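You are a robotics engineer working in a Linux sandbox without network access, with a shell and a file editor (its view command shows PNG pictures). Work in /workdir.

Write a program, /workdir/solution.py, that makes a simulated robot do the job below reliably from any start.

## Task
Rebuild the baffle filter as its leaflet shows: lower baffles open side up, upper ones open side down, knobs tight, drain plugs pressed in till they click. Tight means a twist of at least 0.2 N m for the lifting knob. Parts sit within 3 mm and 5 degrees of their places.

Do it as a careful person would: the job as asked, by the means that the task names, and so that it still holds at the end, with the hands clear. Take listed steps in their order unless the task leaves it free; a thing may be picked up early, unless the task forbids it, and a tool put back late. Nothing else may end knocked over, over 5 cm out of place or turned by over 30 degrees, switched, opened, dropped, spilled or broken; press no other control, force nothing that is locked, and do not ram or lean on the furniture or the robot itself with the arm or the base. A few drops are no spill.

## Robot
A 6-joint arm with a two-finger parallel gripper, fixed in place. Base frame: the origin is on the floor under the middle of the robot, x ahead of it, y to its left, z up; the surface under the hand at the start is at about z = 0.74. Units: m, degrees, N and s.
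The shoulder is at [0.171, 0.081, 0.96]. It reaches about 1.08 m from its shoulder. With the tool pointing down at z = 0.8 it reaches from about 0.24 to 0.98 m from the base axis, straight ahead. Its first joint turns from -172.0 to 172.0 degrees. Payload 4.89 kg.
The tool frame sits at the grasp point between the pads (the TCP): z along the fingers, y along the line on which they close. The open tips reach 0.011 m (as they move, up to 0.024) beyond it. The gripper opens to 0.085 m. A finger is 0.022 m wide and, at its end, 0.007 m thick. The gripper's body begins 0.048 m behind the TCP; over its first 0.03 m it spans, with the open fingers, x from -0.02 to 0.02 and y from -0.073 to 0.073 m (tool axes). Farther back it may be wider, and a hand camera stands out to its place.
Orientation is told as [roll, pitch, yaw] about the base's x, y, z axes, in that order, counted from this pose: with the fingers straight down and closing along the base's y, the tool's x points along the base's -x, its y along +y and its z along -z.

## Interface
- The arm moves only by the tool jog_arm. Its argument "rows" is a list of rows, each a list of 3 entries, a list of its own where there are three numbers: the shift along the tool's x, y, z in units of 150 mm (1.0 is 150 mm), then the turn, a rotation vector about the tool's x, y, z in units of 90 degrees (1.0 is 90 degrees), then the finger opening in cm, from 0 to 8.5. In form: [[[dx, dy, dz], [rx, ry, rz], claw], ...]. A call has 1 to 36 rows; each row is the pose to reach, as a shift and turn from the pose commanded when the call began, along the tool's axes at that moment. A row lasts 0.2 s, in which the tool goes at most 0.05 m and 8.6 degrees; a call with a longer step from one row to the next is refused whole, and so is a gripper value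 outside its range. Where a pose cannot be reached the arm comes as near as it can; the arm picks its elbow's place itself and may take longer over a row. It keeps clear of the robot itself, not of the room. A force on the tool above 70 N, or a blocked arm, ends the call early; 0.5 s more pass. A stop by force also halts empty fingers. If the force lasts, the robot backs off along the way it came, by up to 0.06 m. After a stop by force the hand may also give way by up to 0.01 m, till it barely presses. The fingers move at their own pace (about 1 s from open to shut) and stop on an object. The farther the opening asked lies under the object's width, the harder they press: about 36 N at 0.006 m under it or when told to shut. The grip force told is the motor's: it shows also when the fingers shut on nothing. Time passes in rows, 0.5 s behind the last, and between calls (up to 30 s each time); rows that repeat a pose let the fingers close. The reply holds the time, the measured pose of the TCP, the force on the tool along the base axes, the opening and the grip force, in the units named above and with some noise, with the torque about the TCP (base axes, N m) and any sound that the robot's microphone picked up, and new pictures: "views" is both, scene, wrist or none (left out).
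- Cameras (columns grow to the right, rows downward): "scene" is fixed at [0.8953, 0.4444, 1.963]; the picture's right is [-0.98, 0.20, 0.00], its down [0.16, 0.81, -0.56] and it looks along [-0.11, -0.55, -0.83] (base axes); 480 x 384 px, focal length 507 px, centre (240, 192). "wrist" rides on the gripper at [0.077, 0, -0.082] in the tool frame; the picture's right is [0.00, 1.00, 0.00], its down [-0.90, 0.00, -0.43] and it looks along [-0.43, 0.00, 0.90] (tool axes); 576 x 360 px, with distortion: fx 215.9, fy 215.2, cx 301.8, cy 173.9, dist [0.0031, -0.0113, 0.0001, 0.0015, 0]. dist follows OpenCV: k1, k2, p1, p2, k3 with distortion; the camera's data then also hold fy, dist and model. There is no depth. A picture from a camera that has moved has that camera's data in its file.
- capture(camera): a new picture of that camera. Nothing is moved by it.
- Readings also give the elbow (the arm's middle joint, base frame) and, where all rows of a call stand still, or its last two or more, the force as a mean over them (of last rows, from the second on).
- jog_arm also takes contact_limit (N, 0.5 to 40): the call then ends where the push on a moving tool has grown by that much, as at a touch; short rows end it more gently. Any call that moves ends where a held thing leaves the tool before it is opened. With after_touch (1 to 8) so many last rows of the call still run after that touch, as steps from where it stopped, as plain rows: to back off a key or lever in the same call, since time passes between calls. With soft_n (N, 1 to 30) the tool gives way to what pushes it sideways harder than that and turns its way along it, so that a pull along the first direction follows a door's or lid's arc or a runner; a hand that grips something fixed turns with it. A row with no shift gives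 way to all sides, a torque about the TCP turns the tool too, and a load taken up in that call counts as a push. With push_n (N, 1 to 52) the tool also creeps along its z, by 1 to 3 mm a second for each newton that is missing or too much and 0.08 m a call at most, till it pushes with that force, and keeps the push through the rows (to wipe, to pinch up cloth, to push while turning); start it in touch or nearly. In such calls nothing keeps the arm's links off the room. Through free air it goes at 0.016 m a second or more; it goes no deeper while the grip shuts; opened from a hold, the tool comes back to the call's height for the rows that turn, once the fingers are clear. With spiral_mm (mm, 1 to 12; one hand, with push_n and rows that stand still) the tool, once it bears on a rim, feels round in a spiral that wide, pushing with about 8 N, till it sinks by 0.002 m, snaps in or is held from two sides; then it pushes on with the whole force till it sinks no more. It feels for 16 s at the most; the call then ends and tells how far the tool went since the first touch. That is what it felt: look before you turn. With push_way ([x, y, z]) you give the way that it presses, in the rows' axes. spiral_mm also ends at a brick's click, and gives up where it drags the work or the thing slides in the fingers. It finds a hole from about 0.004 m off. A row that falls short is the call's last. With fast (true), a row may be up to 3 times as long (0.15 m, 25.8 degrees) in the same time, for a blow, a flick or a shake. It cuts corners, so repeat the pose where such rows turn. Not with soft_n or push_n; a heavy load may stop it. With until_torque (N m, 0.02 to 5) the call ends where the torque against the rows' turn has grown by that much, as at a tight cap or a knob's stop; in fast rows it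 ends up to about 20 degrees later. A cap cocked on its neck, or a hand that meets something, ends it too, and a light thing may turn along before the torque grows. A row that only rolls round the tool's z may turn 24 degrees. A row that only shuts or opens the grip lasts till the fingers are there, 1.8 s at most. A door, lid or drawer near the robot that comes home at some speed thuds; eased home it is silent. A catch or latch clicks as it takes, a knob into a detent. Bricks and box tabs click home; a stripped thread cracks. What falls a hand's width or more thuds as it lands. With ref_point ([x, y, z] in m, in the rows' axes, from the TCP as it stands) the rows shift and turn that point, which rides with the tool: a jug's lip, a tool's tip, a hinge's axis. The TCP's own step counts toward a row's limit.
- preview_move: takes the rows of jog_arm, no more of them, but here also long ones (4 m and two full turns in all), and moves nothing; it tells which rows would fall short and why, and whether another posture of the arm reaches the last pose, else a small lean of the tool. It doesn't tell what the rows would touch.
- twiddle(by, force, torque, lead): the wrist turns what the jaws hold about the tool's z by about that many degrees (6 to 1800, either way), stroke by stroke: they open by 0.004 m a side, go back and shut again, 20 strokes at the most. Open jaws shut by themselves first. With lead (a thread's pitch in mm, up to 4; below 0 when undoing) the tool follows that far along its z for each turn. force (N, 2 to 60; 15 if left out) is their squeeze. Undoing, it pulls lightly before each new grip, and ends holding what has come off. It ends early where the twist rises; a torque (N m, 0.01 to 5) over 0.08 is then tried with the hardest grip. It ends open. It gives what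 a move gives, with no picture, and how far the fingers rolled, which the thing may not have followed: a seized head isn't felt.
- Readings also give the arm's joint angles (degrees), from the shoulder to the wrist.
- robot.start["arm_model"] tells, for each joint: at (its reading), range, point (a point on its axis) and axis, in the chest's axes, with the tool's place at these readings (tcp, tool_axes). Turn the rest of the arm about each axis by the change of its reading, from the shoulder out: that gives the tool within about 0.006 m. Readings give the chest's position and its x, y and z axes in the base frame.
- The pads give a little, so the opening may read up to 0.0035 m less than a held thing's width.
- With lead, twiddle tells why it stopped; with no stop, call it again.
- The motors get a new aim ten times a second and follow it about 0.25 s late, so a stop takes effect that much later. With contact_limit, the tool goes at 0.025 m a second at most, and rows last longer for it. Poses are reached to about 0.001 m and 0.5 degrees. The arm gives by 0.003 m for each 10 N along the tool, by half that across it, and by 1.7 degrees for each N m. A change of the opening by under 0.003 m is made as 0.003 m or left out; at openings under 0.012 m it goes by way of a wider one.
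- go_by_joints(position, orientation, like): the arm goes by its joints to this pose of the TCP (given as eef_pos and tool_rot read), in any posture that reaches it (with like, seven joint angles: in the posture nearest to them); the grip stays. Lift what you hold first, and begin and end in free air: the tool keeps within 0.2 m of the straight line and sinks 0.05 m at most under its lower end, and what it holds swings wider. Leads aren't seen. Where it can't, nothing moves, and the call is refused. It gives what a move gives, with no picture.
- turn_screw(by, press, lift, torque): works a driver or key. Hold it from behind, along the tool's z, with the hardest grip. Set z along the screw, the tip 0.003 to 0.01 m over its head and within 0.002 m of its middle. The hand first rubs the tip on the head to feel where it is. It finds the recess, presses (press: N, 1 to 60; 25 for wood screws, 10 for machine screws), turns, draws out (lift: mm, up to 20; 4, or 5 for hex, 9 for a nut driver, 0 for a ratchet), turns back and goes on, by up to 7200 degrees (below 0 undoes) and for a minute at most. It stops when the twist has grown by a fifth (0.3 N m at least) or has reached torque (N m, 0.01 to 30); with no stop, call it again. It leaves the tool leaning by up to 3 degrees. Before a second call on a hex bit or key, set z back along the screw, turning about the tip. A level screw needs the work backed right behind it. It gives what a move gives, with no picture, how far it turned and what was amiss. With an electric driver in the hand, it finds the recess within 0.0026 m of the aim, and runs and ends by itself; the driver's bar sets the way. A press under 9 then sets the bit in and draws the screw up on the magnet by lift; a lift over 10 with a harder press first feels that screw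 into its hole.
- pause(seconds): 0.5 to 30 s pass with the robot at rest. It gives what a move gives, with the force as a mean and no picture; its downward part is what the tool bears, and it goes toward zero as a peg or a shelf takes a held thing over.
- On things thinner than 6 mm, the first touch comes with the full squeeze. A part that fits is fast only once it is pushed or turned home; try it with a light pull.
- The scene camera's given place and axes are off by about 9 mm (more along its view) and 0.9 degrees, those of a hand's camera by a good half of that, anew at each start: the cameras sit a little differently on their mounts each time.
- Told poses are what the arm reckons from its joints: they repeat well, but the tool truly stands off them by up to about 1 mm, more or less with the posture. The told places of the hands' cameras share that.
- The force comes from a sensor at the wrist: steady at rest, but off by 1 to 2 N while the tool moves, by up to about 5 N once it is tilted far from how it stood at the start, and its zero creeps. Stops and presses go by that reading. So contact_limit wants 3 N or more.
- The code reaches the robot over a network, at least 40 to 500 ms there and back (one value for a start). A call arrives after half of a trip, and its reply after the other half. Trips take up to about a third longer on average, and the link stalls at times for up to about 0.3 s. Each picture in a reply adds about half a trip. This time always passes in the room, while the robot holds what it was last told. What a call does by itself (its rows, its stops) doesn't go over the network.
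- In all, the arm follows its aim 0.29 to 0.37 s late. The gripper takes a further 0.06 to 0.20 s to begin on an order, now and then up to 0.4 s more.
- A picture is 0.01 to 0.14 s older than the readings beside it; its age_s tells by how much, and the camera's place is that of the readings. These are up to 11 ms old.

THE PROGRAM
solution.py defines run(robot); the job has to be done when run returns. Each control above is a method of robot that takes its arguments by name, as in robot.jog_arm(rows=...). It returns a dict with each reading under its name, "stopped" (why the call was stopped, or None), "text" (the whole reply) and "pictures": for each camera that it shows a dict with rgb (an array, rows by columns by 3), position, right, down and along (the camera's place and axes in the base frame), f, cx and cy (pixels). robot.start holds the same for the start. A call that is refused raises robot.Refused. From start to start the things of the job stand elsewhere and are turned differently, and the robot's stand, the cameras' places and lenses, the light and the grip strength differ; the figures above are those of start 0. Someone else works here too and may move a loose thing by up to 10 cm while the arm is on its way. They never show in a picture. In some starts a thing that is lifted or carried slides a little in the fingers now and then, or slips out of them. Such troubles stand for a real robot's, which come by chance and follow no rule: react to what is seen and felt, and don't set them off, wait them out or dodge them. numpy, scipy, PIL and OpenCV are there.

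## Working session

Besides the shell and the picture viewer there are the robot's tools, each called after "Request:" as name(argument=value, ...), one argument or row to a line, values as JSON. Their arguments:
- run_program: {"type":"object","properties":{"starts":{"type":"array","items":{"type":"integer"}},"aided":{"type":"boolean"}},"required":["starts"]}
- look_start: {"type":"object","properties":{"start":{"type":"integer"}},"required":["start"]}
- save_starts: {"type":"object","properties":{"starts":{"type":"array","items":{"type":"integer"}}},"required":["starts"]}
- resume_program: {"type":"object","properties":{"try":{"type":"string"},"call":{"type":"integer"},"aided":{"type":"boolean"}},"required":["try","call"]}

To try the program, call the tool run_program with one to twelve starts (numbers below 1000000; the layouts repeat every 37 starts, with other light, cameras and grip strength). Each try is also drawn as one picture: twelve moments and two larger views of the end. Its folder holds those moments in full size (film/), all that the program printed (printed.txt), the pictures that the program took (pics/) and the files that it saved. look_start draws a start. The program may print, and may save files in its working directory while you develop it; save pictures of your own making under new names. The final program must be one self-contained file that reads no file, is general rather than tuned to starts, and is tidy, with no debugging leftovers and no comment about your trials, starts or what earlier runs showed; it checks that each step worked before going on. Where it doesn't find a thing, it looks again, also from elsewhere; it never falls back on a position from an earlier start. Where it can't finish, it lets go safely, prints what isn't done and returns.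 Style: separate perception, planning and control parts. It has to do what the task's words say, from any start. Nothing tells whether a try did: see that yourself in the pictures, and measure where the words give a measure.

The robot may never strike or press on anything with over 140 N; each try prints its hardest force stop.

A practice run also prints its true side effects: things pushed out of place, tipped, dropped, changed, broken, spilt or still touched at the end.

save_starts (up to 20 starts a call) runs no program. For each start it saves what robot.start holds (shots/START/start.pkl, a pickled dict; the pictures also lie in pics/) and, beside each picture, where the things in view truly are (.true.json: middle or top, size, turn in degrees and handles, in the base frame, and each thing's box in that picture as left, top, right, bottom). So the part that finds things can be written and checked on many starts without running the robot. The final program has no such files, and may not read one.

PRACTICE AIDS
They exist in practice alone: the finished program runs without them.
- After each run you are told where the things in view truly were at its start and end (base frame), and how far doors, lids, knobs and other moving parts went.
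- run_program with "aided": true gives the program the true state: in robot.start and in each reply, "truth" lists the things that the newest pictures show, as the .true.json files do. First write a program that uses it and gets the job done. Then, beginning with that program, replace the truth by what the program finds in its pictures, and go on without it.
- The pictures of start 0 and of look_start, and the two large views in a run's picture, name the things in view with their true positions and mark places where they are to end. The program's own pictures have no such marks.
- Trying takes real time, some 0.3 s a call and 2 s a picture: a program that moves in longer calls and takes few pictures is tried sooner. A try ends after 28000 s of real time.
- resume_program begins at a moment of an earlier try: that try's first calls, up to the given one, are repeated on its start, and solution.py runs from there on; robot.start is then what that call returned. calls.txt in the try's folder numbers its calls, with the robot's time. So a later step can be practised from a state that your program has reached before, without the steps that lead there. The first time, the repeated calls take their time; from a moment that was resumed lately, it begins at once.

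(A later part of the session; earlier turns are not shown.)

```bash
cd /workdir && cat > stats.py <<'E'
import json,pickle,numpy as np
for s in range(37):
    d=pickle.load(open(f'shots/{s}/start.pkl','rb'))
    T=json.load(open(f'shots/{s}/pics/000_scene.true.json'))['things']
    print('== start',s,d['eef_pos'],d['tool_rot'],d['joint angles'],'sh',d['arm_model']['point'][0],d['chest position'],'cam',d['pictures']['scene']['position'],d['pictures']['scene']['f'], len(T))
    for t in T:
        if t['name']!='baffle' or t['tilt'] not in(0,180): print('   ',t['name'],t['centre'],t['size'],t['yaw'],t['tilt'],t['foot_top_z'],{k:v for k,v in t.items() if k not in('name','centre','size','yaw','tilt','foot_top_z','box')})
E
python3 stats.py | cut -c1-220
```

```text
== start 0 [0.4855, -0.3546, 1.0417] [0.0, 0.0, 0.0] [-53.8, 7.8, 0.0, 96.6, 104.4, 90.0, -53.8] sh [0.06, 0.0, 0.0] [-0.0001, 0.0, 0.96] cam [0.8953 0.4444 1.963 ] 506.7 16
    keeper bar [0.788, -0.441, 0.755] [0.256, 0.03, 0.011] -135.0 0 [0.75, 0.761] {}
    keeper bar [0.832, -0.485, 0.755] [0.256, 0.03, 0.011] 45.0 0 [0.75, 0.761] {}
    lifting knob [0.674, -0.646, 0.763] [0.028, 0.027, 0.027] -135.0 0 [0.75, 0.777] {}
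    lifting knob [0.637, -0.682, 0.763] [0.028, 0.027, 0.027] -135.0 0 [0.75, 0.777] {}
    drain plug [0.434, -0.713, 0.758] [0.016, 0.016, 0.022] 143.0 88 [0.747, 0.768] {}
== start 1 [0.3735, -0.4509, 1.1013] [0.0, 0.0, 0.0] [-69.3, 5.8, 0.0, 90.0, 95.8, 90.0, -69.3] sh [0.06, 0.0, 0.0] [-0.0001, 0.0, 0.9601] cam [0.5553 0.4205 1.3915] 477.2 16
    baffle [0.943, -0.357, 0.756] [0.03, 0.17, 0.014] -18.0 11 [0.74, 0.773] {}
    keeper bar [0.646, -0.512, 0.755] [0.256, 0.03, 0.011] -135.0 0 [0.75, 0.761] {}
    keeper bar [0.691, -0.533, 0.755] [0.256, 0.03, 0.011] 45.0 0 [0.75, 0.761] {}
    lifting knob [0.55, -0.642, 0.763] [0.028, 0.027, 0.027] -159.0 0 [0.75, 0.777] {}
    lifting knob [0.395, -0.854, 0.763] [0.028, 0.027, 0.027] 72.0 0 [0.75, 0.777] {}
    drain plug [0.245, -0.746, 0.748] [0.016, 0.016, 0.022] -148.0 90 [0.74, 0.756] {}
== start 2 [0.3205, -0.3155, 1.0134] [-0.1, 0.0, 0.1] [-69.5, -11.8, 0.0, 119.7, 108.0, 90.1, -69.6] sh [0.06, 0.0, 0.0] [0.0, -0.0001, 0.9599] cam [0.7341 0.2768 1.6325] 440.7 16
    baffle [1.048, -0.339, 0.754] [0.03, 0.17, 0.014] 124.0 13 [0.74, 0.767] {}
    keeper bar [0.717, -0.512, 0.755] [0.256, 0.03, 0.011] -135.0 0 [0.75, 0.761] {}
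    keeper bar [0.761, -0.556, 0.755] [0.256, 0.03, 0.011] 45.0 0 [0.75, 0.761] {}
    lifting knob [0.628, -0.694, 0.763] [0.028, 0.027, 0.027] -23.0 0 [0.75, 0.777] {}
    lifting knob [0.501, -0.799, 0.763] [0.028, 0.027, 0.027] -11.0 74 [0.742, 0.784] {}
    drain plug [0.321, -0.693, 0.758] [0.016, 0.016, 0.022] 132.0 90 [0.748, 0.768] {}
== start 3 [0.2777, -0.3401, 1.1003] [0.0, 0.0, 0.0] [-76.8, -15.0, 0.0, 109.1, 94.1, 90.0, -76.8] sh [0.06, 0.0, 0.0] [-0.0001, -0.0, 0.9601] cam [0.7842 0.3886 1.4784] 426.3 16
    keeper bar [0.717, -0.512, 0.755] [0.256, 0.03, 0.011] -135.0 0 [0.75, 0.761] {}
    keeper bar [0.761, -0.556, 0.755] [0.256, 0.03, 0.011] 45.0 0 [0.75, 0.761] {}
    lifting knob [0.626, -0.658, 0.763] [0.028, 0.027, 0.027] 101.0 0 [0.75, 0.777] {}
    lifting knob [0.306, -0.685, 0.763] [0.028, 0.027, 0.027] -142.0 0 [0.75, 0.777] {}
    drain plug [0.327, -0.738, 0.758] [0.016, 0.016, 0.022] 172.0 90 [0.748, 0.768] {}
== start 4 [0.5893, 0.0581, 1.0505] [0.0, 0.0, 0.0] [-8.2, 4.6, 0.0, 98.8, 103.4, 90.0, -8.2] sh [0.06, 0.0, 0.0] [-0.0001, 0.0001, 0.96] cam [ 0.2963 -0.2463  1.8993] 477.5 16
    keeper bar [0.717, -0.441, 0.755] [0.256, 0.03, 0.011] -135.0 0 [0.75, 0.761] {}
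    keeper bar [0.761, -0.485, 0.755] [0.256, 0.03, 0.011] 45.0 0 [0.75, 0.761] {}
    lifting knob [0.603, -0.646, 0.763] [0.028, 0.027, 0.027] -135.0 0 [0.75, 0.777] {}
    lifting knob [0.348, -0.674, 0.763] [0.028, 0.027, 0.027] -171.0 0 [0.75, 0.777] {}
    drain plug [0.464, -0.811, 0.758] [0.016, 0.016, 0.022] 110.0 90 [0.748, 0.768] {}
== start 5 [0.5378, -0.0019, 1.0914] [0.0, 0.0, 0.0] [-16.6, -4.1, 0.0, 101.5, 97.4, 90.0, -16.6] sh [0.06, 0.0, 0.0] [-0.0001, -0.0001, 0.9601] cam [0.0738 0.792  1.4692] 486.2 16
    keeper bar [0.769, 0.145, 0.755] [0.256, 0.03, 0.011] -90.0 0 [0.75, 0.761] {}
    keeper bar [0.831, 0.145, 0.755] [0.256, 0.03, 0.011] 90.0 0 [0.75, 0.761] {}
    lifting knob [0.811, -0.043, 0.763] [0.028, 0.027, 0.027] 4.0 0 [0.75, 0.777] {}
    lifting knob [0.754, -0.306, 0.753] [0.028, 0.027, 0.027] -164.0 0 [0.74, 0.767] {}
    drain plug [0.84, -0.293, 0.758] [0.016, 0.016, 0.022] 132.0 90 [0.75, 0.766] {}
== start 6 [0.4321, -0.4009, 1.0578] [0.0, 0.0, 0.0] [-61.3, 6.3, 0.0, 95.8, 102.1, 90.0, -61.3] sh [0.06, 0.0, 0.0] [-0.0001, -0.0001, 0.9601] cam [0.5669 0.4551 1.5374] 502.7 16
    baffle [0.731, -0.044, 0.754] [0.03, 0.17, 0.014] -45.0 32 [0.74, 0.768] {}
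    keeper bar [0.705, -0.453, 0.755] [0.256, 0.03, 0.011] -138.0 0 [0.75, 0.761] {}
    keeper bar [0.726, -0.521, 0.755] [0.256, 0.03, 0.011] 45.0 0 [0.75, 0.761] {}
    lifting knob [0.568, -0.681, 0.763] [0.028, 0.027, 0.027] -135.0 0 [0.75, 0.777] {}
    lifting knob [0.478, -0.872, 0.753] [0.028, 0.027, 0.027] -87.0 90 [0.734, 0.772] {}
    drain plug [0.322, -0.711, 0.758] [0.016, 0.016, 0.022] -63.0 90 [0.75, 0.766] {}
== start 7 [0.3751, -0.2209, 1.016] [0.0, 0.0, 0.0] [-55.4, -15.7, 0.0, 122.1, 106.4, 90.0, -55.5] sh [0.06, 0.0, 0.0] [-0.0, 0.0001, 0.96] cam [0.0362 0.8362 1.9375] 527.5 16
    baffle [0.44, 0.396, 0.755] [0.03, 0.17, 0.014] -46.0 7 [0.74, 0.771] {}
    keeper bar [0.719, 0.095, 0.755] [0.256, 0.03, 0.011] -90.0 0 [0.75, 0.761] {}
    keeper bar [0.787, 0.199, 0.755] [0.256, 0.03, 0.011] -89.0 0 [0.75, 0.761] {}
    lifting knob [0.747, -0.076, 0.763] [0.028, 0.027, 0.027] -143.0 0 [0.75, 0.777] {}
    lifting knob [0.8, -0.195, 0.763] [0.028, 0.027, 0.027] 158.0 0 [0.75, 0.777] {}
    drain plug [0.827, -0.15, 0.748] [0.016, 0.016, 0.022] 72.0 90 [0.74, 0.756] {}
== start 8 [0.5585, 0.0386, 1.0356] [0.0, 0.1, 0.0] [-11.1, 0.7, 0.0, 105.2, 105.8, 90.0, -11.1] sh [0.06, 0.0, 0.0] [-0.0001, 0.0001, 0.9599] cam [0.0351 0.753  1.5592] 527.5 16
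    keeper bar [0.719, 0.145, 0.755] [0.256, 0.03, 0.011] -90.0 0 [0.75, 0.761] {}
    keeper bar [0.781, 0.145, 0.755] [0.256, 0.03, 0.011] 90.0 0 [0.75, 0.761] {}
    lifting knob [0.725, -0.037, 0.763] [0.028, 0.027, 0.027] -10.0 0 [0.75, 0.777] {}
    lifting knob [0.822, -0.366, 0.753] [0.028, 0.027, 0.027] -23.0 180 [0.74, 0.767] {}
    drain plug [0.61, -0.284, 0.758] [0.016, 0.016, 0.022] -19.0 90 [0.75, 0.766] {}
== start 9 [0.5556, -0.1006, 1.0562] [0.0, 0.1, -0.1] [-26.8, 0.8, 0.0, 102.0, 102.7, 90.0, -26.7] sh [0.06, 0.0, 0.0] [-0.0, -0.0, 0.96] cam [-0.0382 -0.4379  1.6451] 454.7 16
    keeper bar [0.717, -0.441, 0.755] [0.256, 0.03, 0.011] -135.0 0 [0.75, 0.761] {}
    keeper bar [0.761, -0.485, 0.755] [0.256, 0.03, 0.011] 45.0 0 [0.75, 0.761] {}
    lifting knob [0.626, -0.576, 0.763] [0.028, 0.027, 0.027] 5.0 0 [0.75, 0.777] {}
    lifting knob [0.525, -0.782, 0.753] [0.028, 0.027, 0.027] -85.0 0 [0.74, 0.767] {}
    drain plug [0.372, -0.678, 0.758] [0.016, 0.016, 0.022] 69.0 90 [0.75, 0.766] {}
== start 10 [0.3277, -0.2944, 1.0519] [-0.1, -0.1, 0.1] [-67.4, -15.0, 0.0, 116.3, 101.4, 90.0, -67.5] sh [0.06, 0.0, 0.0] [-0.0001, -0.0, 0.9601] cam [ 0.3295 -0.5486  1.669 ] 408.2 16
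    baffle [0.873, 0.413, 0.756] [0.03, 0.17, 0.014] 29.0 9 [0.74, 0.771] {}
    keeper bar [0.769, 0.045, 0.755] [0.256, 0.03, 0.011] -90.0 0 [0.75, 0.761] {}
    keeper bar [0.831, 0.045, 0.755] [0.256, 0.03, 0.011] 90.0 0 [0.75, 0.761] {}
    lifting knob [0.832, -0.119, 0.763] [0.028, 0.027, 0.027] 178.0 0 [0.75, 0.777] {}
    lifting knob [0.609, -0.375, 0.763] [0.028, 0.027, 0.027] -78.0 0 [0.75, 0.777] {}
    drain plug [0.84, -0.388, 0.758] [0.016, 0.016, 0.022] 43.0 90 [0.75, 0.766] {}
== start 11 [0.5301, -0.2912, 1.0549] [0.0, 0.0, 0.0] [-45.8, 7.3, 0.0, 95.2, 102.5, 90.0, -45.7] sh [0.06, 0.0, 0.0] [0.0001, 0.0002, 0.96] cam [0.0851 1.1084 1.6615] 527.5 16
    baffle [0.878, 0.484, 0.755] [0.03, 0.17, 0.014] 152.0 9 [0.74, 0.77] {}
    keeper bar [0.769, 0.145, 0.755] [0.256, 0.03, 0.011] -90.0 0 [0.75, 0.761] {}
    keeper bar [0.831, 0.145, 0.755] [0.256, 0.03, 0.011] 90.0 0 [0.75, 0.761] {}
    lifting knob [0.838, -0.029, 0.763] [0.028, 0.027, 0.027] -96.0 0 [0.75, 0.777] {}
    lifting knob [0.917, -0.145, 0.753] [0.028, 0.027, 0.027] -98.0 180 [0.74, 0.767] {}
    drain plug [0.797, -0.291, 0.758] [0.016, 0.016, 0.022] 176.0 90 [0.75, 0.766] {}
== start 12 [0.4955, 0.0088, 1.0079] [-0.1, 0.0, 0.1] [-16.7, -7.4, 0.0, 117.0, 109.6, 90.0, -16.8] sh [0.06, 0.0, 0.0] [-0.0, -0.0001, 0.9599] cam [-0.0415 -0.6317  1.7308] 435.7 16
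    keeper bar [0.681, -0.547, 0.755] [0.256, 0.03, 0.011] -135.0 0 [0.75, 0.761] {}
    keeper bar [0.726, -0.591, 0.755] [0.256, 0.03, 0.011] 45.0 0 [0.75, 0.761] {}
    lifting knob [0.568, -0.752, 0.763] [0.028, 0.027, 0.027] -135.0 0 [0.75, 0.777] {}
    lifting knob [0.334, -0.807, 0.763] [0.028, 0.027, 0.027] 76.0 0 [0.75, 0.777] {}
    drain plug [0.465, -0.884, 0.758] [0.016, 0.016, 0.022] -15.0 90 [0.75, 0.766] {}
== start 13 [0.4338, -0.4323, 1.0973] [-0.1, 0.0, 0.0] [-62.7, 8.9, 0.0, 87.1, 96.0, 90.0, -62.7] sh [0.06, 0.0, 0.0] [0.0001, -0.0, 0.9599] cam [0.6949 0.379  1.4567] 459.4 16
    keeper bar [0.717, -0.512, 0.755] [0.256, 0.03, 0.011] -135.0 0 [0.75, 0.761] {}
    keeper bar [0.761, -0.556, 0.755] [0.256, 0.03, 0.011] 45.0 0 [0.75, 0.761] {}
    lifting knob [0.608, -0.643, 0.763] [0.028, 0.027, 0.027] -125.0 0 [0.75, 0.777] {}
    lifting knob [0.437, -0.829, 0.763] [0.028, 0.027, 0.027] -162.0 0 [0.75, 0.777] {}
    drain plug [0.502, -0.565, 0.758] [0.016, 0.016, 0.022] 43.0 90 [0.75, 0.766] {}
== start 14 [0.5501, -0.1661, 1.0667] [0.0, 0.0, 0.0] [-33.8, 2.1, 0.0, 99.1, 101.2, 90.0, -33.8] sh [0.06, 0.0, 0.0] [-0.0001, 0.0, 0.9601] cam [0.0298 0.6588 1.5821] 485.2 16
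    baffle [0.496, 0.429, 0.755] [0.03, 0.17, 0.014] -159.0 11 [0.74, 0.771] {}
    baffle [0.873, 0.497, 0.754] [0.03, 0.17, 0.014] -180.0 30 [0.74, 0.767] {}
    keeper bar [0.769, 0.145, 0.755] [0.256, 0.03, 0.011] -90.0 0 [0.75, 0.761] {}
    keeper bar [0.831, 0.145, 0.755] [0.256, 0.03, 0.011] 90.0 0 [0.75, 0.761] {}
    lifting knob [0.833, -0.08, 0.763] [0.028, 0.027, 0.027] -90.0 0 [0.75, 0.777] {}
    lifting knob [0.876, -0.237, 0.753] [0.028, 0.027, 0.027] 80.0 0 [0.74, 0.767] {}
    drain plug [0.58, -0.265, 0.758] [0.016, 0.016, 0.022] -157.0 90 [0.75, 0.766] {}
== start 15 [0.5418, 0.1434, 1.0681] [0.0, 0.0, 0.0] [1.1, 0.0, 0.0, 101.0, 101.0, 90.0, 1.1] sh [0.06, 0.0, 0.0] [0.0002, -0.0, 0.9599] cam [ 0.1453 -0.5016  1.6115] 398.8 16
    baffle [0.49, 0.391, 0.755] [0.03, 0.17, 0.014] 48.0 7 [0.74, 0.771] {}
    keeper bar [0.769, 0.095, 0.755] [0.256, 0.03, 0.011] -90.0 0 [0.75, 0.761] {}
    keeper bar [0.831, 0.095, 0.755] [0.256, 0.03, 0.011] 90.0 0 [0.75, 0.761] {}
    lifting knob [0.8, -0.082, 0.763] [0.028, 0.027, 0.027] 42.0 0 [0.75, 0.777] {}
    lifting knob [0.86, -0.341, 0.763] [0.028, 0.027, 0.027] -165.0 0 [0.75, 0.777] {}
    drain plug [0.872, -0.231, 0.752] [0.016, 0.016, 0.022] 2.0 113 [0.739, 0.764] {}
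== start 16 [0.5868, -0.0816, 1.0808] [0.0, 0.0, 0.0] [-23.3, 3.9, 0.0, 95.1, 99.0, 90.0, -23.3] sh [0.06, 0.0, 0.0] [0.0002, -0.0001, 0.96] cam [-0.0098 -0.5279  1.699 ] 421.2 16
    baffle [0.667, -0.172, 0.756] [0.03, 0.17, 0.014] -2.0 7 [0.74, 0.771] {}
    keeper bar [0.681, -0.547, 0.755] [0.256, 0.03, 0.011] -135.0 0 [0.75, 0.761] {}
    keeper bar [0.726, -0.591, 0.755] [0.256, 0.03, 0.011] 45.0 0 [0.75, 0.761] {}
    lifting knob [0.586, -0.735, 0.763] [0.028, 0.027, 0.027] -44.0 0 [0.75, 0.777] {}
    lifting knob [0.565, -0.813, 0.753] [0.028, 0.027, 0.027] 35.0 0 [0.74, 0.767] {}
    drain plug [0.463, -0.602, 0.758] [0.016, 0.016, 0.022] -135.0 90 [0.75, 0.766] {}
== start 17 [0.4288, -0.1157, 1.0036] [-0.1, -0.1, 0.1] [-37.6, -14.9, 0.0, 123.5, 108.8, 90.1, -37.7] sh [0.06, 0.0, 0.0] [0.0, -0.0001, 0.9601] cam [1.04   0.5581 1.6824] 527.5 16
    keeper bar [0.646, -0.512, 0.755] [0.256, 0.03, 0.011] -135.0 0 [0.75, 0.761] {}
    keeper bar [0.69, -0.556, 0.755] [0.256, 0.03, 0.011] 45.0 0 [0.75, 0.761] {}
    lifting knob [0.532, -0.716, 0.763] [0.028, 0.027, 0.027] -135.0 0 [0.75, 0.777] {}
    lifting knob [0.465, -0.892, 0.753] [0.028, 0.027, 0.027] 74.0 180 [0.74, 0.767] {}
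    drain plug [0.365, -0.495, 0.758] [0.016, 0.016, 0.022] 111.0 90 [0.75, 0.766] {}
== start 18 [0.5595, 0.0278, 1.0629] [0.0, 0.1, 0.0] [-12.4, -0.2, 0.0, 101.9, 101.7, 90.0, -12.4] sh [0.06, 0.0, 0.0] [0.0001, -0.0001, 0.9601] cam [0.2007 0.7875 1.4124] 447.2 16
    keeper bar [0.769, 0.095, 0.755] [0.256, 0.03, 0.011] -90.0 0 [0.75, 0.761] {}
    keeper bar [0.831, 0.095, 0.755] [0.256, 0.03, 0.011] 90.0 0 [0.75, 0.761] {}
    lifting knob [0.833, -0.13, 0.763] [0.028, 0.027, 0.027] -90.0 0 [0.75, 0.777] {}
    lifting knob [0.825, -0.274, 0.764] [0.028, 0.027, 0.027] 110.0 2 [0.75, 0.778] {}
    drain plug [0.676, -0.319, 0.758] [0.016, 0.016, 0.022] -170.0 90 [0.75, 0.766] {}
== start 19 [0.3548, -0.408, 1.0086] [0.0, 0.0, 0.0] [-69.6, 2.3, 0.0, 107.7, 109.9, 90.0, -69.6] sh [0.06, 0.0, 0.0] [-0.0001, 0.0001, 0.96] cam [0.9675 0.6423 1.56  ] 527.5 16
    keeper bar [0.717, -0.512, 0.755] [0.256, 0.03, 0.011] -135.0 0 [0.75, 0.761] {}
    keeper bar [0.761, -0.556, 0.755] [0.256, 0.03, 0.011] 45.0 0 [0.75, 0.761] {}
    lifting knob [0.621, -0.668, 0.763] [0.028, 0.027, 0.027] -66.0 0 [0.75, 0.777] {}
    lifting knob [0.358, -0.752, 0.763] [0.028, 0.027, 0.027] -93.0 0 [0.75, 0.777] {}
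    drain plug [0.465, -0.835, 0.758] [0.016, 0.016, 0.022] -72.0 90 [0.75, 0.766] {}
== start 20 [0.3953, -0.2694, 1.0562] [0.2, 0.1, 0.0] [-57.0, -10.1, 0.0, 111.8, 101.6, 90.0, -56.9] sh [0.06, 0.0, 0.0] [0.0002, -0.0001, 0.9599] cam [0.1983 0.9577 1.904 ] 517.7 16
    keeper bar [0.769, 0.145, 0.755] [0.256, 0.03, 0.011] -90.0 0 [0.75, 0.761] {}
    keeper bar [0.831, 0.145, 0.755] [0.256, 0.03, 0.011] 90.0 0 [0.75, 0.761] {}
    lifting knob [0.794, -0.022, 0.763] [0.028, 0.027, 0.027] 140.0 0 [0.75, 0.777] {}
    lifting knob [0.623, -0.274, 0.763] [0.028, 0.027, 0.027] -21.0 0 [0.75, 0.777] {}
    drain plug [0.861, -0.282, 0.758] [0.016, 0.016, 0.022] -94.0 93 [0.748, 0.768] {}
== start 21 [0.2796, -0.3921, 1.0399] [0.0, 0.0, 0.0] [-78.1, -6.8, 0.0, 111.6, 104.8, 90.0, -78.1] sh [0.06, 0.0, 0.0] [0.0002, 0.0002, 0.9599] cam [0.6793 0.4089 1.626 ] 461.1 16
    keeper bar [0.752, -0.406, 0.755] [0.256, 0.03, 0.011] -135.0 0 [0.75, 0.761] {}
    keeper bar [0.796, -0.45, 0.755] [0.256, 0.03, 0.011] 45.0 0 [0.75, 0.761] {}
    lifting knob [0.633, -0.518, 0.763] [0.028, 0.027, 0.027] -81.0 0 [0.75, 0.777] {}
    lifting knob [0.413, -0.703, 0.753] [0.028, 0.027, 0.027] 34.0 0 [0.74, 0.767] {}
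    drain plug [0.498, -0.746, 0.758] [0.016, 0.016, 0.022] 158.0 90 [0.75, 0.766] {}
== start 22 [0.3961, -0.389, 1.0135] [-0.1, 0.1, 0.0] [-64.2, 3.5, 0.0, 105.7, 109.2, 90.1, -64.2] sh [0.06, 0.0, 0.0] [0.0, -0.0002, 0.96] cam [0.733  0.4304 1.4431] 486.2 16
    keeper bar [0.717, -0.512, 0.755] [0.256, 0.03, 0.011] -135.0 0 [0.75, 0.761] {}
    keeper bar [0.761, -0.556, 0.755] [0.256, 0.03, 0.011] 45.0 0 [0.75, 0.761] {}
    lifting knob [0.637, -0.674, 0.763] [0.028, 0.027, 0.027] -94.0 0 [0.75, 0.777] {}
    lifting knob [0.306, -0.804, 0.753] [0.028, 0.027, 0.027] -10.0 90 [0.736, 0.771] {}
    drain plug [0.396, -0.823, 0.751] [0.016, 0.016, 0.022] -92.0 112 [0.737, 0.766] {}
== start 23 [0.6372, 0.0753, 1.0339] [-0.2, 0.0, 0.1] [-5.8, 11.9, 0.0, 92.9, 104.8, 90.2, -5.9] sh [0.06, 0.0, 0.0] [-0.0001, -0.0001, 0.96] cam [0.2825 0.8699 1.5482] 418.8 16
    keeper bar [0.769, 0.245, 0.755] [0.256, 0.03, 0.011] -90.0 0 [0.75, 0.761] {}
    keeper bar [0.831, 0.245, 0.755] [0.256, 0.03, 0.011] 90.0 0 [0.75, 0.761] {}
    lifting knob [0.802, 0.061, 0.763] [0.028, 0.027, 0.027] -10.0 0 [0.75, 0.777] {}
    lifting knob [0.717, -0.176, 0.763] [0.028, 0.027, 0.027] -160.0 0 [0.75, 0.777] {}
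    drain plug [0.877, -0.064, 0.748] [0.016, 0.016, 0.022] 85.0 90 [0.74, 0.756] {}
== start 24 [0.5371, -0.1916, 1.0632] [0.0, -0.1, 0.0] [-37.0, 1.7, 0.0, 100.1, 101.8, 90.0, -37.0] sh [0.06, 0.0, 0.0] [-0.0001, -0.0002, 0.9599] cam [-0.1109 -0.3988  1.6043] 470.4 16
    baffle [1.058, -0.326, 0.755] [0.03, 0.17, 0.014] -88.0 7 [0.74, 0.771] {}
    keeper bar [0.727, -0.494, 0.755] [0.256, 0.03, 0.011] 50.0 0 [0.75, 0.761] {}
    keeper bar [0.761, -0.556, 0.755] [0.256, 0.03, 0.011] 45.0 0 [0.75, 0.761] {}
    lifting knob [0.612, -0.607, 0.763] [0.028, 0.027, 0.027] -29.0 0 [0.75, 0.777] {}
    lifting knob [0.549, -0.832, 0.753] [0.028, 0.027, 0.027] 69.0 0 [0.74, 0.767] {}
    drain plug [0.509, -0.878, 0.748] [0.016, 0.016, 0.022] 28.0 90 [0.738, 0.758] {}
== start 25 [0.3285, 0.3946, 1.0978] [0.0, 0.1, -0.1] [39.4, -4.2, 0.0, 100.7, 96.4, 89.9, 39.5] sh [0.06, 0.0, 0.0] [0.0001, 0.0001, 0.9599] cam [ 0.059  -0.3948  1.6806] 420.2 16
    baffle [0.491, 0.519, 0.755] [0.03, 0.17, 0.014] 134.0 7 [0.74, 0.771] {}
    keeper bar [0.769, 0.095, 0.755] [0.256, 0.03, 0.011] -90.0 0 [0.75, 0.761] {}
    keeper bar [0.834, 0.155, 0.755] [0.256, 0.03, 0.011] -90.0 0 [0.75, 0.761] {}
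    lifting knob [0.781, -0.08, 0.763] [0.028, 0.027, 0.027] -89.0 0 [0.75, 0.777] {}
    lifting knob [0.831, -0.248, 0.764] [0.028, 0.027, 0.027] -154.0 0 [0.751, 0.778] {}
    drain plug [0.842, -0.366, 0.748] [0.016, 0.016, 0.022] -80.0 90 [0.738, 0.758] {}
== start 26 [0.4823, 0.3021, 1.0232] [0.1, 0.0, -0.3] [20.6, 3.8, 0.0, 103.8, 107.7, 90.0, 20.9] sh [0.06, 0.0, 0.0] [0.0, -0.0001, 0.96] cam [ 0.3843 -0.4585  1.7132] 409.7 16
    baffle [0.88, 0.521, 0.753] [0.03, 0.17, 0.014] 17.0 25 [0.74, 0.765] {}
    keeper bar [0.763, 0.05, 0.755] [0.256, 0.03, 0.011] 95.0 0 [0.75, 0.761] {}
    keeper bar [0.831, 0.095, 0.755] [0.256, 0.03, 0.011] 90.0 0 [0.75, 0.761] {}
    lifting knob [0.833, -0.13, 0.763] [0.028, 0.027, 0.027] -90.0 0 [0.75, 0.777] {}
    lifting knob [0.877, -0.219, 0.753] [0.028, 0.027, 0.027] 31.0 0 [0.74, 0.767] {}
    drain plug [0.881, -0.167, 0.748] [0.016, 0.016, 0.022] 110.0 90 [0.738, 0.758] {}
== start 27 [0.4412, -0.4159, 1.0429] [0.0, 0.0, 0.0] [-61.2, 9.2, 0.0, 94.8, 104.0, 90.0, -61.2] sh [0.06, 0.0, 0.0] [-0.0, -0.0001, 0.9599] cam [0.8299 0.292  1.5249] 414.5 16
    keeper bar [0.681, -0.547, 0.755] [0.256, 0.03, 0.011] -135.0 0 [0.75, 0.761] {}
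    keeper bar [0.726, -0.591, 0.755] [0.256, 0.03, 0.011] 45.0 0 [0.75, 0.761] {}
    lifting knob [0.568, -0.752, 0.763] [0.028, 0.027, 0.027] -135.0 0 [0.75, 0.777] {}
    lifting knob [0.342, -0.839, 0.753] [0.028, 0.027, 0.027] -172.0 0 [0.74, 0.767] {}
    drain plug [0.551, -0.834, 0.748] [0.016, 0.016, 0.022] -60.0 90 [0.74, 0.756] {}
== start 28 [0.3937, -0.2975, 1.0252] [0.0, 0.0, 0.0] [-59.2, -6.5, 0.0, 113.6, 107.1, 90.0, -59.2] sh [0.06, 0.0, 0.0] [0.0, -0.0001, 0.9599] cam [-0.048  -0.4813  1.7264] 399.0 16
    baffle [0.733, -0.048, 0.757] [0.03, 0.17, 0.014] -78.0 10 [0.74, 0.773] {}
    keeper bar [0.646, -0.512, 0.755] [0.256, 0.03, 0.011] -135.0 0 [0.75, 0.761] {}
    keeper bar [0.69, -0.556, 0.755] [0.256, 0.03, 0.011] 45.0 0 [0.75, 0.761] {}
    lifting knob [0.55, -0.683, 0.763] [0.028, 0.027, 0.027] -165.0 0 [0.75, 0.777] {}
    lifting knob [0.211, -0.76, 0.753] [0.028, 0.027, 0.027] -124.0 180 [0.74, 0.767] {}
    drain plug [0.501, -0.858, 0.748] [0.016, 0.016, 0.022] 152.0 90 [0.737, 0.759] {}
== start 29 [0.5295, -0.1255, 1.0695] [0.0, 0.0, 0.0] [-30.9, -2.4, 0.0, 103.1, 100.7, 90.0, -31.0] sh [0.06, 0.0, 0.0] [0.0, -0.0002, 0.9601] cam [1.0665 0.7244 1.6634] 527.5 16
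    baffle [0.762, -0.004, 0.754] [0.03, 0.17, 0.014] -55.0 14 [0.74, 0.768] {}
    baffle [1.056, -0.252, 0.756] [0.03, 0.17, 0.014] 169.0 8 [0.74, 0.771] {}
    keeper bar [0.685, -0.469, 0.755] [0.256, 0.03, 0.011] 40.0 0 [0.75, 0.761] {}
    keeper bar [0.761, -0.485, 0.755] [0.256, 0.03, 0.011] 45.0 0 [0.75, 0.761] {}
    lifting knob [0.603, -0.646, 0.763] [0.028, 0.027, 0.027] -135.0 0 [0.75, 0.777] {}
    lifting knob [0.542, -0.736, 0.764] [0.028, 0.027, 0.027] -166.0 2 [0.75, 0.778] {}
    filter frame [0.611, -0.335, 0.775] [0.328, 0.204, 0.05] -135.0 0 [0.75, 0.8] {}
== start 30 [0.5719, -0.2218, 1.0673] [-0.1, 0.1, 0.0] [-37.3, 7.6, 0.0, 92.9, 100.6, 90.1, -37.2] sh [0.06, 0.0, 0.0] [0.0001, 0.0, 0.9599] cam [-0.1773 -0.3785  1.6803] 463.8 16
    baffle [0.707, -0.066, 0.755] [0.03, 0.17, 0.014] -66.0 11 [0.74, 0.771] {}
    keeper bar [0.568, -0.598, 0.755] [0.256, 0.03, 0.011] -141.0 0 [0.75, 0.761] {}
    keeper bar [0.655, -0.591, 0.755] [0.256, 0.03, 0.011] 45.0 0 [0.75, 0.761] {}
    lifting knob [0.52, -0.742, 0.763] [0.028, 0.027, 0.027] -85.0 0 [0.75, 0.777] {}
    lifting knob [0.411, -0.902, 0.753] [0.028, 0.027, 0.027] 10.0 0 [0.74, 0.767] {}
    drain plug [0.283, -0.814, 0.758] [0.016, 0.016, 0.022] 93.0 90 [0.75, 0.766] {}
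== start 31 [0.3921, 0.4021, 1.0176] [-0.1, 0.1, 0.0] [35.5, 4.4, 0.0, 104.0, 108.3, 90.0, 35.5] sh [0.06, 0.0, 0.0] [-0.0, -0.0, 0.96] cam [ 0.1708 -0.5089  1.5335] 426.9 16
    baffle [0.5, 0.429, 0.756] [0.03, 0.17, 0.014] 8.0 20 [0.74, 0.771] {}
    keeper bar [0.769, 0.095, 0.755] [0.256, 0.03, 0.011] -90.0 0 [0.75, 0.761] {}
    keeper bar [0.831, 0.095, 0.755] [0.256, 0.03, 0.011] 90.0 0 [0.75, 0.761] {}
    lifting knob [0.841, -0.086, 0.763] [0.028, 0.027, 0.027] -62.0 0 [0.75, 0.777] {}
    lifting knob [0.836, -0.161, 0.763] [0.028, 0.027, 0.027] -80.0 0 [0.75, 0.777] {}
    drain plug [0.733, -0.335, 0.758] [0.016, 0.016, 0.022] 158.0 90 [0.75, 0.766] {}
== start 32 [0.3831, -0.4584, 0.9997] [0.0, 0.0, 0.0] [-68.6, 10.5, 0.0, 99.9, 110.3, 90.0, -68.6] sh [0.06, 0.0, 0.0] [0.0, -0.0, 0.9602] cam [-0.3403 -0.5081  1.4253] 403.8 16
    keeper bar [0.638, -0.527, 0.755] [0.256, 0.03, 0.011] -134.0 0 [0.75, 0.761] {}
    keeper bar [0.655, -0.591, 0.755] [0.256, 0.03, 0.011] 45.0 0 [0.75, 0.761] {}
    lifting knob [0.525, -0.714, 0.763] [0.028, 0.027, 0.027] -115.0 0 [0.75, 0.777] {}
    lifting knob [0.523, -0.876, 0.753] [0.028, 0.027, 0.027] 150.0 180 [0.74, 0.767] {}
    drain plug [0.175, -0.719, 0.758] [0.016, 0.016, 0.022] 89.0 90 [0.75, 0.766] {}
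== start 33 [0.5577, -0.213, 1.0386] [0.0, 0.0, 0.1] [-37.5, 6.2, 0.0, 98.9, 105.1, 90.0, -37.6] sh [0.06, 0.0, 0.0] [-0.0001, 0.0001, 0.9601] cam [-0.0371  0.6175  1.4077] 452.1 16
    baffle [0.489, 0.404, 0.755] [0.03, 0.17, 0.014] -44.0 7 [0.74, 0.77] {}
    keeper bar [0.769, 0.045, 0.755] [0.256, 0.03, 0.011] -90.0 0 [0.75, 0.761] {}
    keeper bar [0.831, 0.045, 0.755] [0.256, 0.03, 0.011] 90.0 0 [0.75, 0.761] {}
    lifting knob [0.804, -0.111, 0.763] [0.028, 0.027, 0.027] 93.0 0 [0.75, 0.777] {}
    lifting knob [0.703, -0.378, 0.763] [0.028, 0.027, 0.027] 78.0 0 [0.75, 0.777] {}
    drain plug [0.88, -0.304, 0.748] [0.016, 0.016, 0.022] -22.0 90 [0.74, 0.756] {}
== start 34 [0.4189, -0.1073, 1.0343] [0.0, 0.0, 0.0] [-37.6, -18.1, 0.0, 121.0, 102.9, 90.0, -37.6] sh [0.06, 0.0, 0.0] [-0.0, 0.0002, 0.9599] cam [1.1389 0.8476 1.9829] 527.5 15
    keeper bar [0.681, -0.547, 0.755] [0.256, 0.03, 0.011] -135.0 0 [0.75, 0.761] {}
    keeper bar [0.726, -0.591, 0.755] [0.256, 0.03, 0.011] 45.0 0 [0.75, 0.761] {}
    lifting knob [0.614, -0.712, 0.763] [0.028, 0.027, 0.027] 108.0 0 [0.75, 0.777] {}
    lifting knob [0.408, -0.879, 0.763] [0.028, 0.027, 0.027] 100.0 0 [0.75, 0.777] {}
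== start 35 [0.5154, 0.3901, 1.0149] [0.0, 0.1, -0.1] [27.7, 14.9, 0.0, 91.9, 106.8, 90.0, 27.7] sh [0.06, 0.0, 0.0] [0.0001, -0.0, 0.9599] cam [ 0.2718 -0.4541  1.6519] 401.7 16
    keeper bar [0.719, 0.095, 0.755] [0.256, 0.03, 0.011] -90.0 0 [0.75, 0.761] {}
    keeper bar [0.781, 0.095, 0.755] [0.256, 0.03, 0.011] 90.0 0 [0.75, 0.761] {}
    lifting knob [0.753, -0.082, 0.763] [0.028, 0.027, 0.027] 126.0 0 [0.75, 0.777] {}
    lifting knob [0.83, -0.183, 0.753] [0.028, 0.027, 0.027] -132.0 0 [0.74, 0.767] {}
    drain plug [0.618, -0.32, 0.758] [0.016, 0.016, 0.022] -27.0 90 [0.75, 0.766] {}
== start 36 [0.5331, 0.1396, 1.0102] [0.0, 0.0, 0.0] [0.7, 0.8, 0.0, 109.0, 109.8, 90.0, 0.7] sh [0.06, 0.0, 0.0] [-0.0002, 0.0, 0.96] cam [0.3461 0.7023 1.5895] 461.7 16
    keeper bar [0.769, 0.045, 0.755] [0.256, 0.03, 0.011] -90.0 0 [0.75, 0.761] {}
    keeper bar [0.831, 0.045, 0.755] [0.256, 0.03, 0.011] 90.0 0 [0.75, 0.761] {}
    lifting knob [0.833, -0.14, 0.763] [0.028, 0.027, 0.027] -9.0 0 [0.75, 0.777] {}
    lifting knob [0.854, -0.355, 0.763] [0.028, 0.027, 0.027] 136.0 0 [0.75, 0.777] {}
    drain plug [0.799, -0.371, 0.758] [0.016, 0.016, 0.022] -140.0 90 [0.75, 0.766] {}
```

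View /workdir/runs/003_start9/pics/000_scene.png

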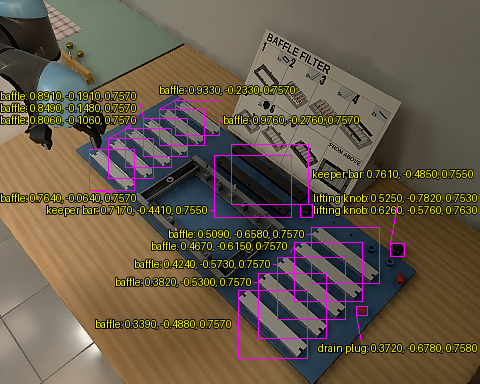

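```bash
cd /workdir && cat > explore_base.py <<'E'
import numpy as np, cv2, pickle, os, sys, time
from scipy.spatial.transform import Rotation as Rot
R0=np.diag([-1.,1,-1])
def pose_of(r):
    return np.array(r['eef_pos'],float), Rot.from_euler('xyz',r['tool_rot'],degrees=True).as_matrix()@R0
def rot(roll,pitch,yaw): return Rot.from_euler('xyz',[roll,pitch,yaw],degrees=True).as_matrix()@R0
class Arm:
    def __init__(s,robot):
        s.r=robot; s.last=robot.start; s.p,s.R=pose_of(s.last); s.claw=s.last['gripper_width']*100; s.claw=min(s.claw,8.5); s.log=[]
    def move(s,p,R=None,claw=None,step=0.045,astep=8,hold=0,**kw):
        p=np.array(p,float); R=s.R if R is None else R
        if claw is not None: s.claw=claw
        while True:
            d=s.R.T@(p-s.p); w=Rot.from_matrix(s.R.T@R).as_rotvec(degrees=True)
            n=max(1,int(np.ceil(max(np.linalg.norm(d)/step,np.linalg.norm(w)/astep))))
            m=min(n,34)
            rows=[[list(d*i/n/0.15),list(w*i/n/90),s.claw] for i in range(1,m+1)]
            k=dict(kw)
            if m<n: k.pop('views',None)
            else: rows+= [rows[-1]]*hold
            r=s.r.jog_arm(rows=rows,**k); s.last=r
            if r['stopped']:
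                print('STOP',r['stopped']); s.p,s.R=pose_of(r); return r
            s.p=s.p+s.R@d*m/n; s.R=s.R@Rot.from_rotvec(w*m/n,degrees=True).as_matrix()
            if m==n: return r
    def shot(s,name,cam='wrist'):
        r=s.r.capture(camera=cam)
        pickle.dump({'pic':r['pictures'][cam],'pose':pose_of(s.last),'truth':r.get('truth')},open(name+'.pkl','wb'))
        cv2.imwrite(name+'.png',r['pictures'][cam]['rgb'][:,:,::-1])
        return r
CAM=np.array([0.077,0,-0.082]); ALONG=np.array([-0.43,0,0.903])
def look_pose(target,dist,R):
    c=np.array(target)-R@ALONG*dist
    return c-R@CAM
E
cat explore_base.py > solution.py; cat >> solution.py <<'E'
def run(robot):
    print(os.getcwd(), os.listdir('.'), os.path.exists('/workdir/stats.py'))
    print(robot.start.get('truth'))
    a=Arm(robot)
    # leaflet
    R=rot(0,-15,0)
    for i,(y,z) in enumerate([(0.145,0.87),(0.25,0.92),(0.04,0.92),(0.25,0.84),(0.04,0.84)]):
        x=0.89+(z-0.74)*0.45
        p=look_pose([x,y,z],0.26 if i==0 else 0.19,R); print(p)
        r=a.move(p,R,claw=8.5,hold=1); print(r['text'])
        r=a.shot(f'leaf{i}'); 
    print(r['text']); print(r.keys())
    R=rot(0,25,0)
    a.move([0.62,0.145,1.0],R)
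    for i,(t,d) in enumerate([([0.63,0.145,0.78],0.25),([0.63,0.25,0.78],0.16),([0.63,0.04,0.78],0.16),([0.7,0.145,0.78],0.16),([0.56,0.145,0.78],0.16)]):
        p=look_pose(t,d,R); print(p)
        r=a.move(p,R,hold=1); r=a.shot(f'frame{i}'); print(r.get('truth'))
E
```

```text
(no output)
```

Request:
run_program(
  starts=[5],
  aided=true,
)

```text
start 5: the program ran to its end; ended at 25 s after 21 calls; force stops 0; side effects: none; picture: runs/004_start5/film.png
truly, at the start (base frame, m): baffle middle [0.535, 0.445, 0.757], turned 0.0 degrees; baffle middle [0.595, 0.445, 0.757], turned 0.0 degrees; baffle middle [0.658, 0.512, 0.757], turned -9.0 degrees; baffle middle [0.715, 0.445, 0.757], turned 0.0 degrees; baffle middle [0.775, 0.445, 0.757], turned 0.0 degrees; baffle middle [0.852, 0.51, 0.757], turned -178.0 degrees; baffle middle [0.535, -0.155, 0.757], turned -180.0 degrees; baffle middle [0.595, -0.155, 0.757], turned -180.0 degrees; baffle middle [0.655, -0.155, 0.757], turned -180.0 degrees; baffle middle [0.715, -0.155, 0.757], turned -180.0 degrees; baffle middle [0.775, -0.155, 0.757], turned -180.0 degrees; keeper bar middle [0.769, 0.145, 0.755], turned -90.0 degrees; keeper bar middle [0.831, 0.145, 0.755], turned 90.0 degrees; lifting knob middle [0.811, -0.043, 0.763], turned 4.0 degrees; lifting knob middle [0.754, -0.306, 0.753], turned -164.0 degrees; drain plug middle [0.84, -0.293, 0.758], turned 132.0 degrees
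truly, at the end (base frame, m): baffle middle [0.535, 0.445, 0.757], turned 0.0 degrees; baffle middle [0.595, 0.445, 0.757], turned 0.0 degrees; baffle middle [0.658, 0.512, 0.757], turned -9.0 degrees; baffle middle [0.715, 0.445, 0.757], turned 0.0 degrees; baffle middle [0.775, 0.445, 0.757], turned 0.0 degrees; baffle middle [0.852, 0.51, 0.757], turned -178.0 degrees; baffle middle [0.535, -0.155, 0.757], turned -180.0 degrees; baffle middle [0.595, -0.155, 0.757], turned -180.0 degrees; baffle middle [0.655, -0.155, 0.757], turned -180.0 degrees; baffle middle [0.715, -0.155, 0.757], turned -180.0 degrees; baffle middle [0.775, -0.155, 0.757], turned -180.0 degrees; keeper bar middle [0.769, 0.145, 0.755], turned -90.0 degrees; keeper bar middle [0.831, 0.145, 0.755], turned 90.0 degrees; lifting knob middle [0.754, -0.306, 0.753], turned -164.0 degrees; drain plug middle [0.84, -0.293, 0.758], turned 132.0 degrees; drain plug middle [0.659, -0.304, 0.748], turned 172.0 degrees
.306, 0.753], 'size': [0.028, 0.027, 0.027], 'yaw': -164.0, 'tilt': 0, 'foot_top_z': [0.74, 0.767]}, {'name': 'drain plug', 'centre': [0.84, -0.293, 0.758], 'size': [0.016, 0.016, 0.022], 'yaw': 132.0, 'tilt': 90, 'foot_top_z': [0.75, 0.766]}]
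[0.59383691 0.145      0.83316064]
[{'name': 'baffle', 'centre': [0.535, 0.445, 0.757], 'size': [0.03, 0.17, 0.014], 'yaw': 0.0, 'tilt': 0, 'foot_top_z': [0.75, 0.764]}, {'name': 'baffle', 'centre': [0.595, 0.445, 0.757], 'size': [0.03, 0.17, 0.014], 'yaw': 0.0, 'tilt': 0, 'foot_top_z': [0.75, 0.764]}, {'name': 'baffle', 'centre': [0.658, 0.512, 0.757], 'size': [0.03, 0.17, 0.014], 'yaw': -9.0, 'tilt': 0, 'foot_top_z': [0.75, 0.764]}, {'name': 'baffle', 'centre': [0.715, 0.445, 0.757], 'size': [0.03, 0.17, 0.014], 'yaw': 0.0, 'tilt': 0, 'foot_top_z': [0.75, 0.764]}, {'name': 'baffle', 'centre': [0.775, 0.445, 0.757], 'size': [0.03, 0.17, 0.014], 'yaw': 0.0, 'tilt': 0, 'foot_top_z': [0.75, 0.764]}, {'name': 'baffle', 'centre': [0.852, 0.51, 0.757], 'size': [0.03, 0.17, 0.014], 'yaw': -178.0, 'tilt': 0, 'foot_top_z': [0.75, 0.764]}, {'name': 'baffle', 'centre': [0.535, -0.155, 0.757], 'size': [0.03, 0.17, 0.014], 'yaw': -180.0, 'tilt': 180, 'foot_top_z': [0.75, 0.764]}, {'name': 'baffle', 'centre': [0.595, -0.155, 0.757], 'size': [0.03, 0.17, 0.014], 'yaw': -180.0, 'tilt': 180, 'foot_top_z': [0.75, 0.764]}, {'name': 'baffle', 'centre': [0.655, -0.155, 0.757], 'size': [0.03, 0.17, 0.014], 'yaw': -180.0, 'tilt': 180, 'foot_top_z': [0.75, 0.764]}, {'name': 'baffle', 'centre': [0.715, -0.155, 0.757], 'size': [0.03, 0.17, 0.014], 'yaw': -180.0, 'tilt': 180, 'foot_top_z': [0.75, 0.764]}, {'name': 'baffle', 'centre': [0.775, -0.155, 0.757], 'size': [0.03, 0.17, 0.014], 'yaw': -180.0, 'tilt': 180, 'foot_top_z': [0.75, 0.764]}, {'name': 'keeper bar', 'centre': [0.769, 0.145, 0.755], 'size': [0.256, 0.03, 0.011], 'yaw': -90.0, 'tilt': 0, 'foot_top_z': [0.75, 0.761]}, {'name': 'keeper bar', 'centre': [0.831, 0.145, 0.755], 'size': [0.256, 0.03, 0.011], 'yaw': 90.0, 'tilt': 0, 'foot_top_z':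 [0.75, 0.761]}, {'name': 'lifting knob', 'centre': [0.811, -0.043, 0.763], 'size': [0.028, 0.027, 0.027], 'yaw': 4.0, 'tilt': 0, 'foot_top_z': [0.75, 0.777]}, {'name': 'lifting knob', 'centre': [0.754, -0.306, 0.753], 'size': [0.028, 0.027, 0.027], 'yaw': -164.0, 'tilt': 0, 'foot_top_z': [0.74, 0.767]}, {'name': 'drain plug', 'centre': [0.84, -0.293, 0.758], 'size': [0.016, 0.016, 0.022], 'yaw': 132.0, 'tilt': 90, 'foot_top_z': [0.75, 0.766]}]
```

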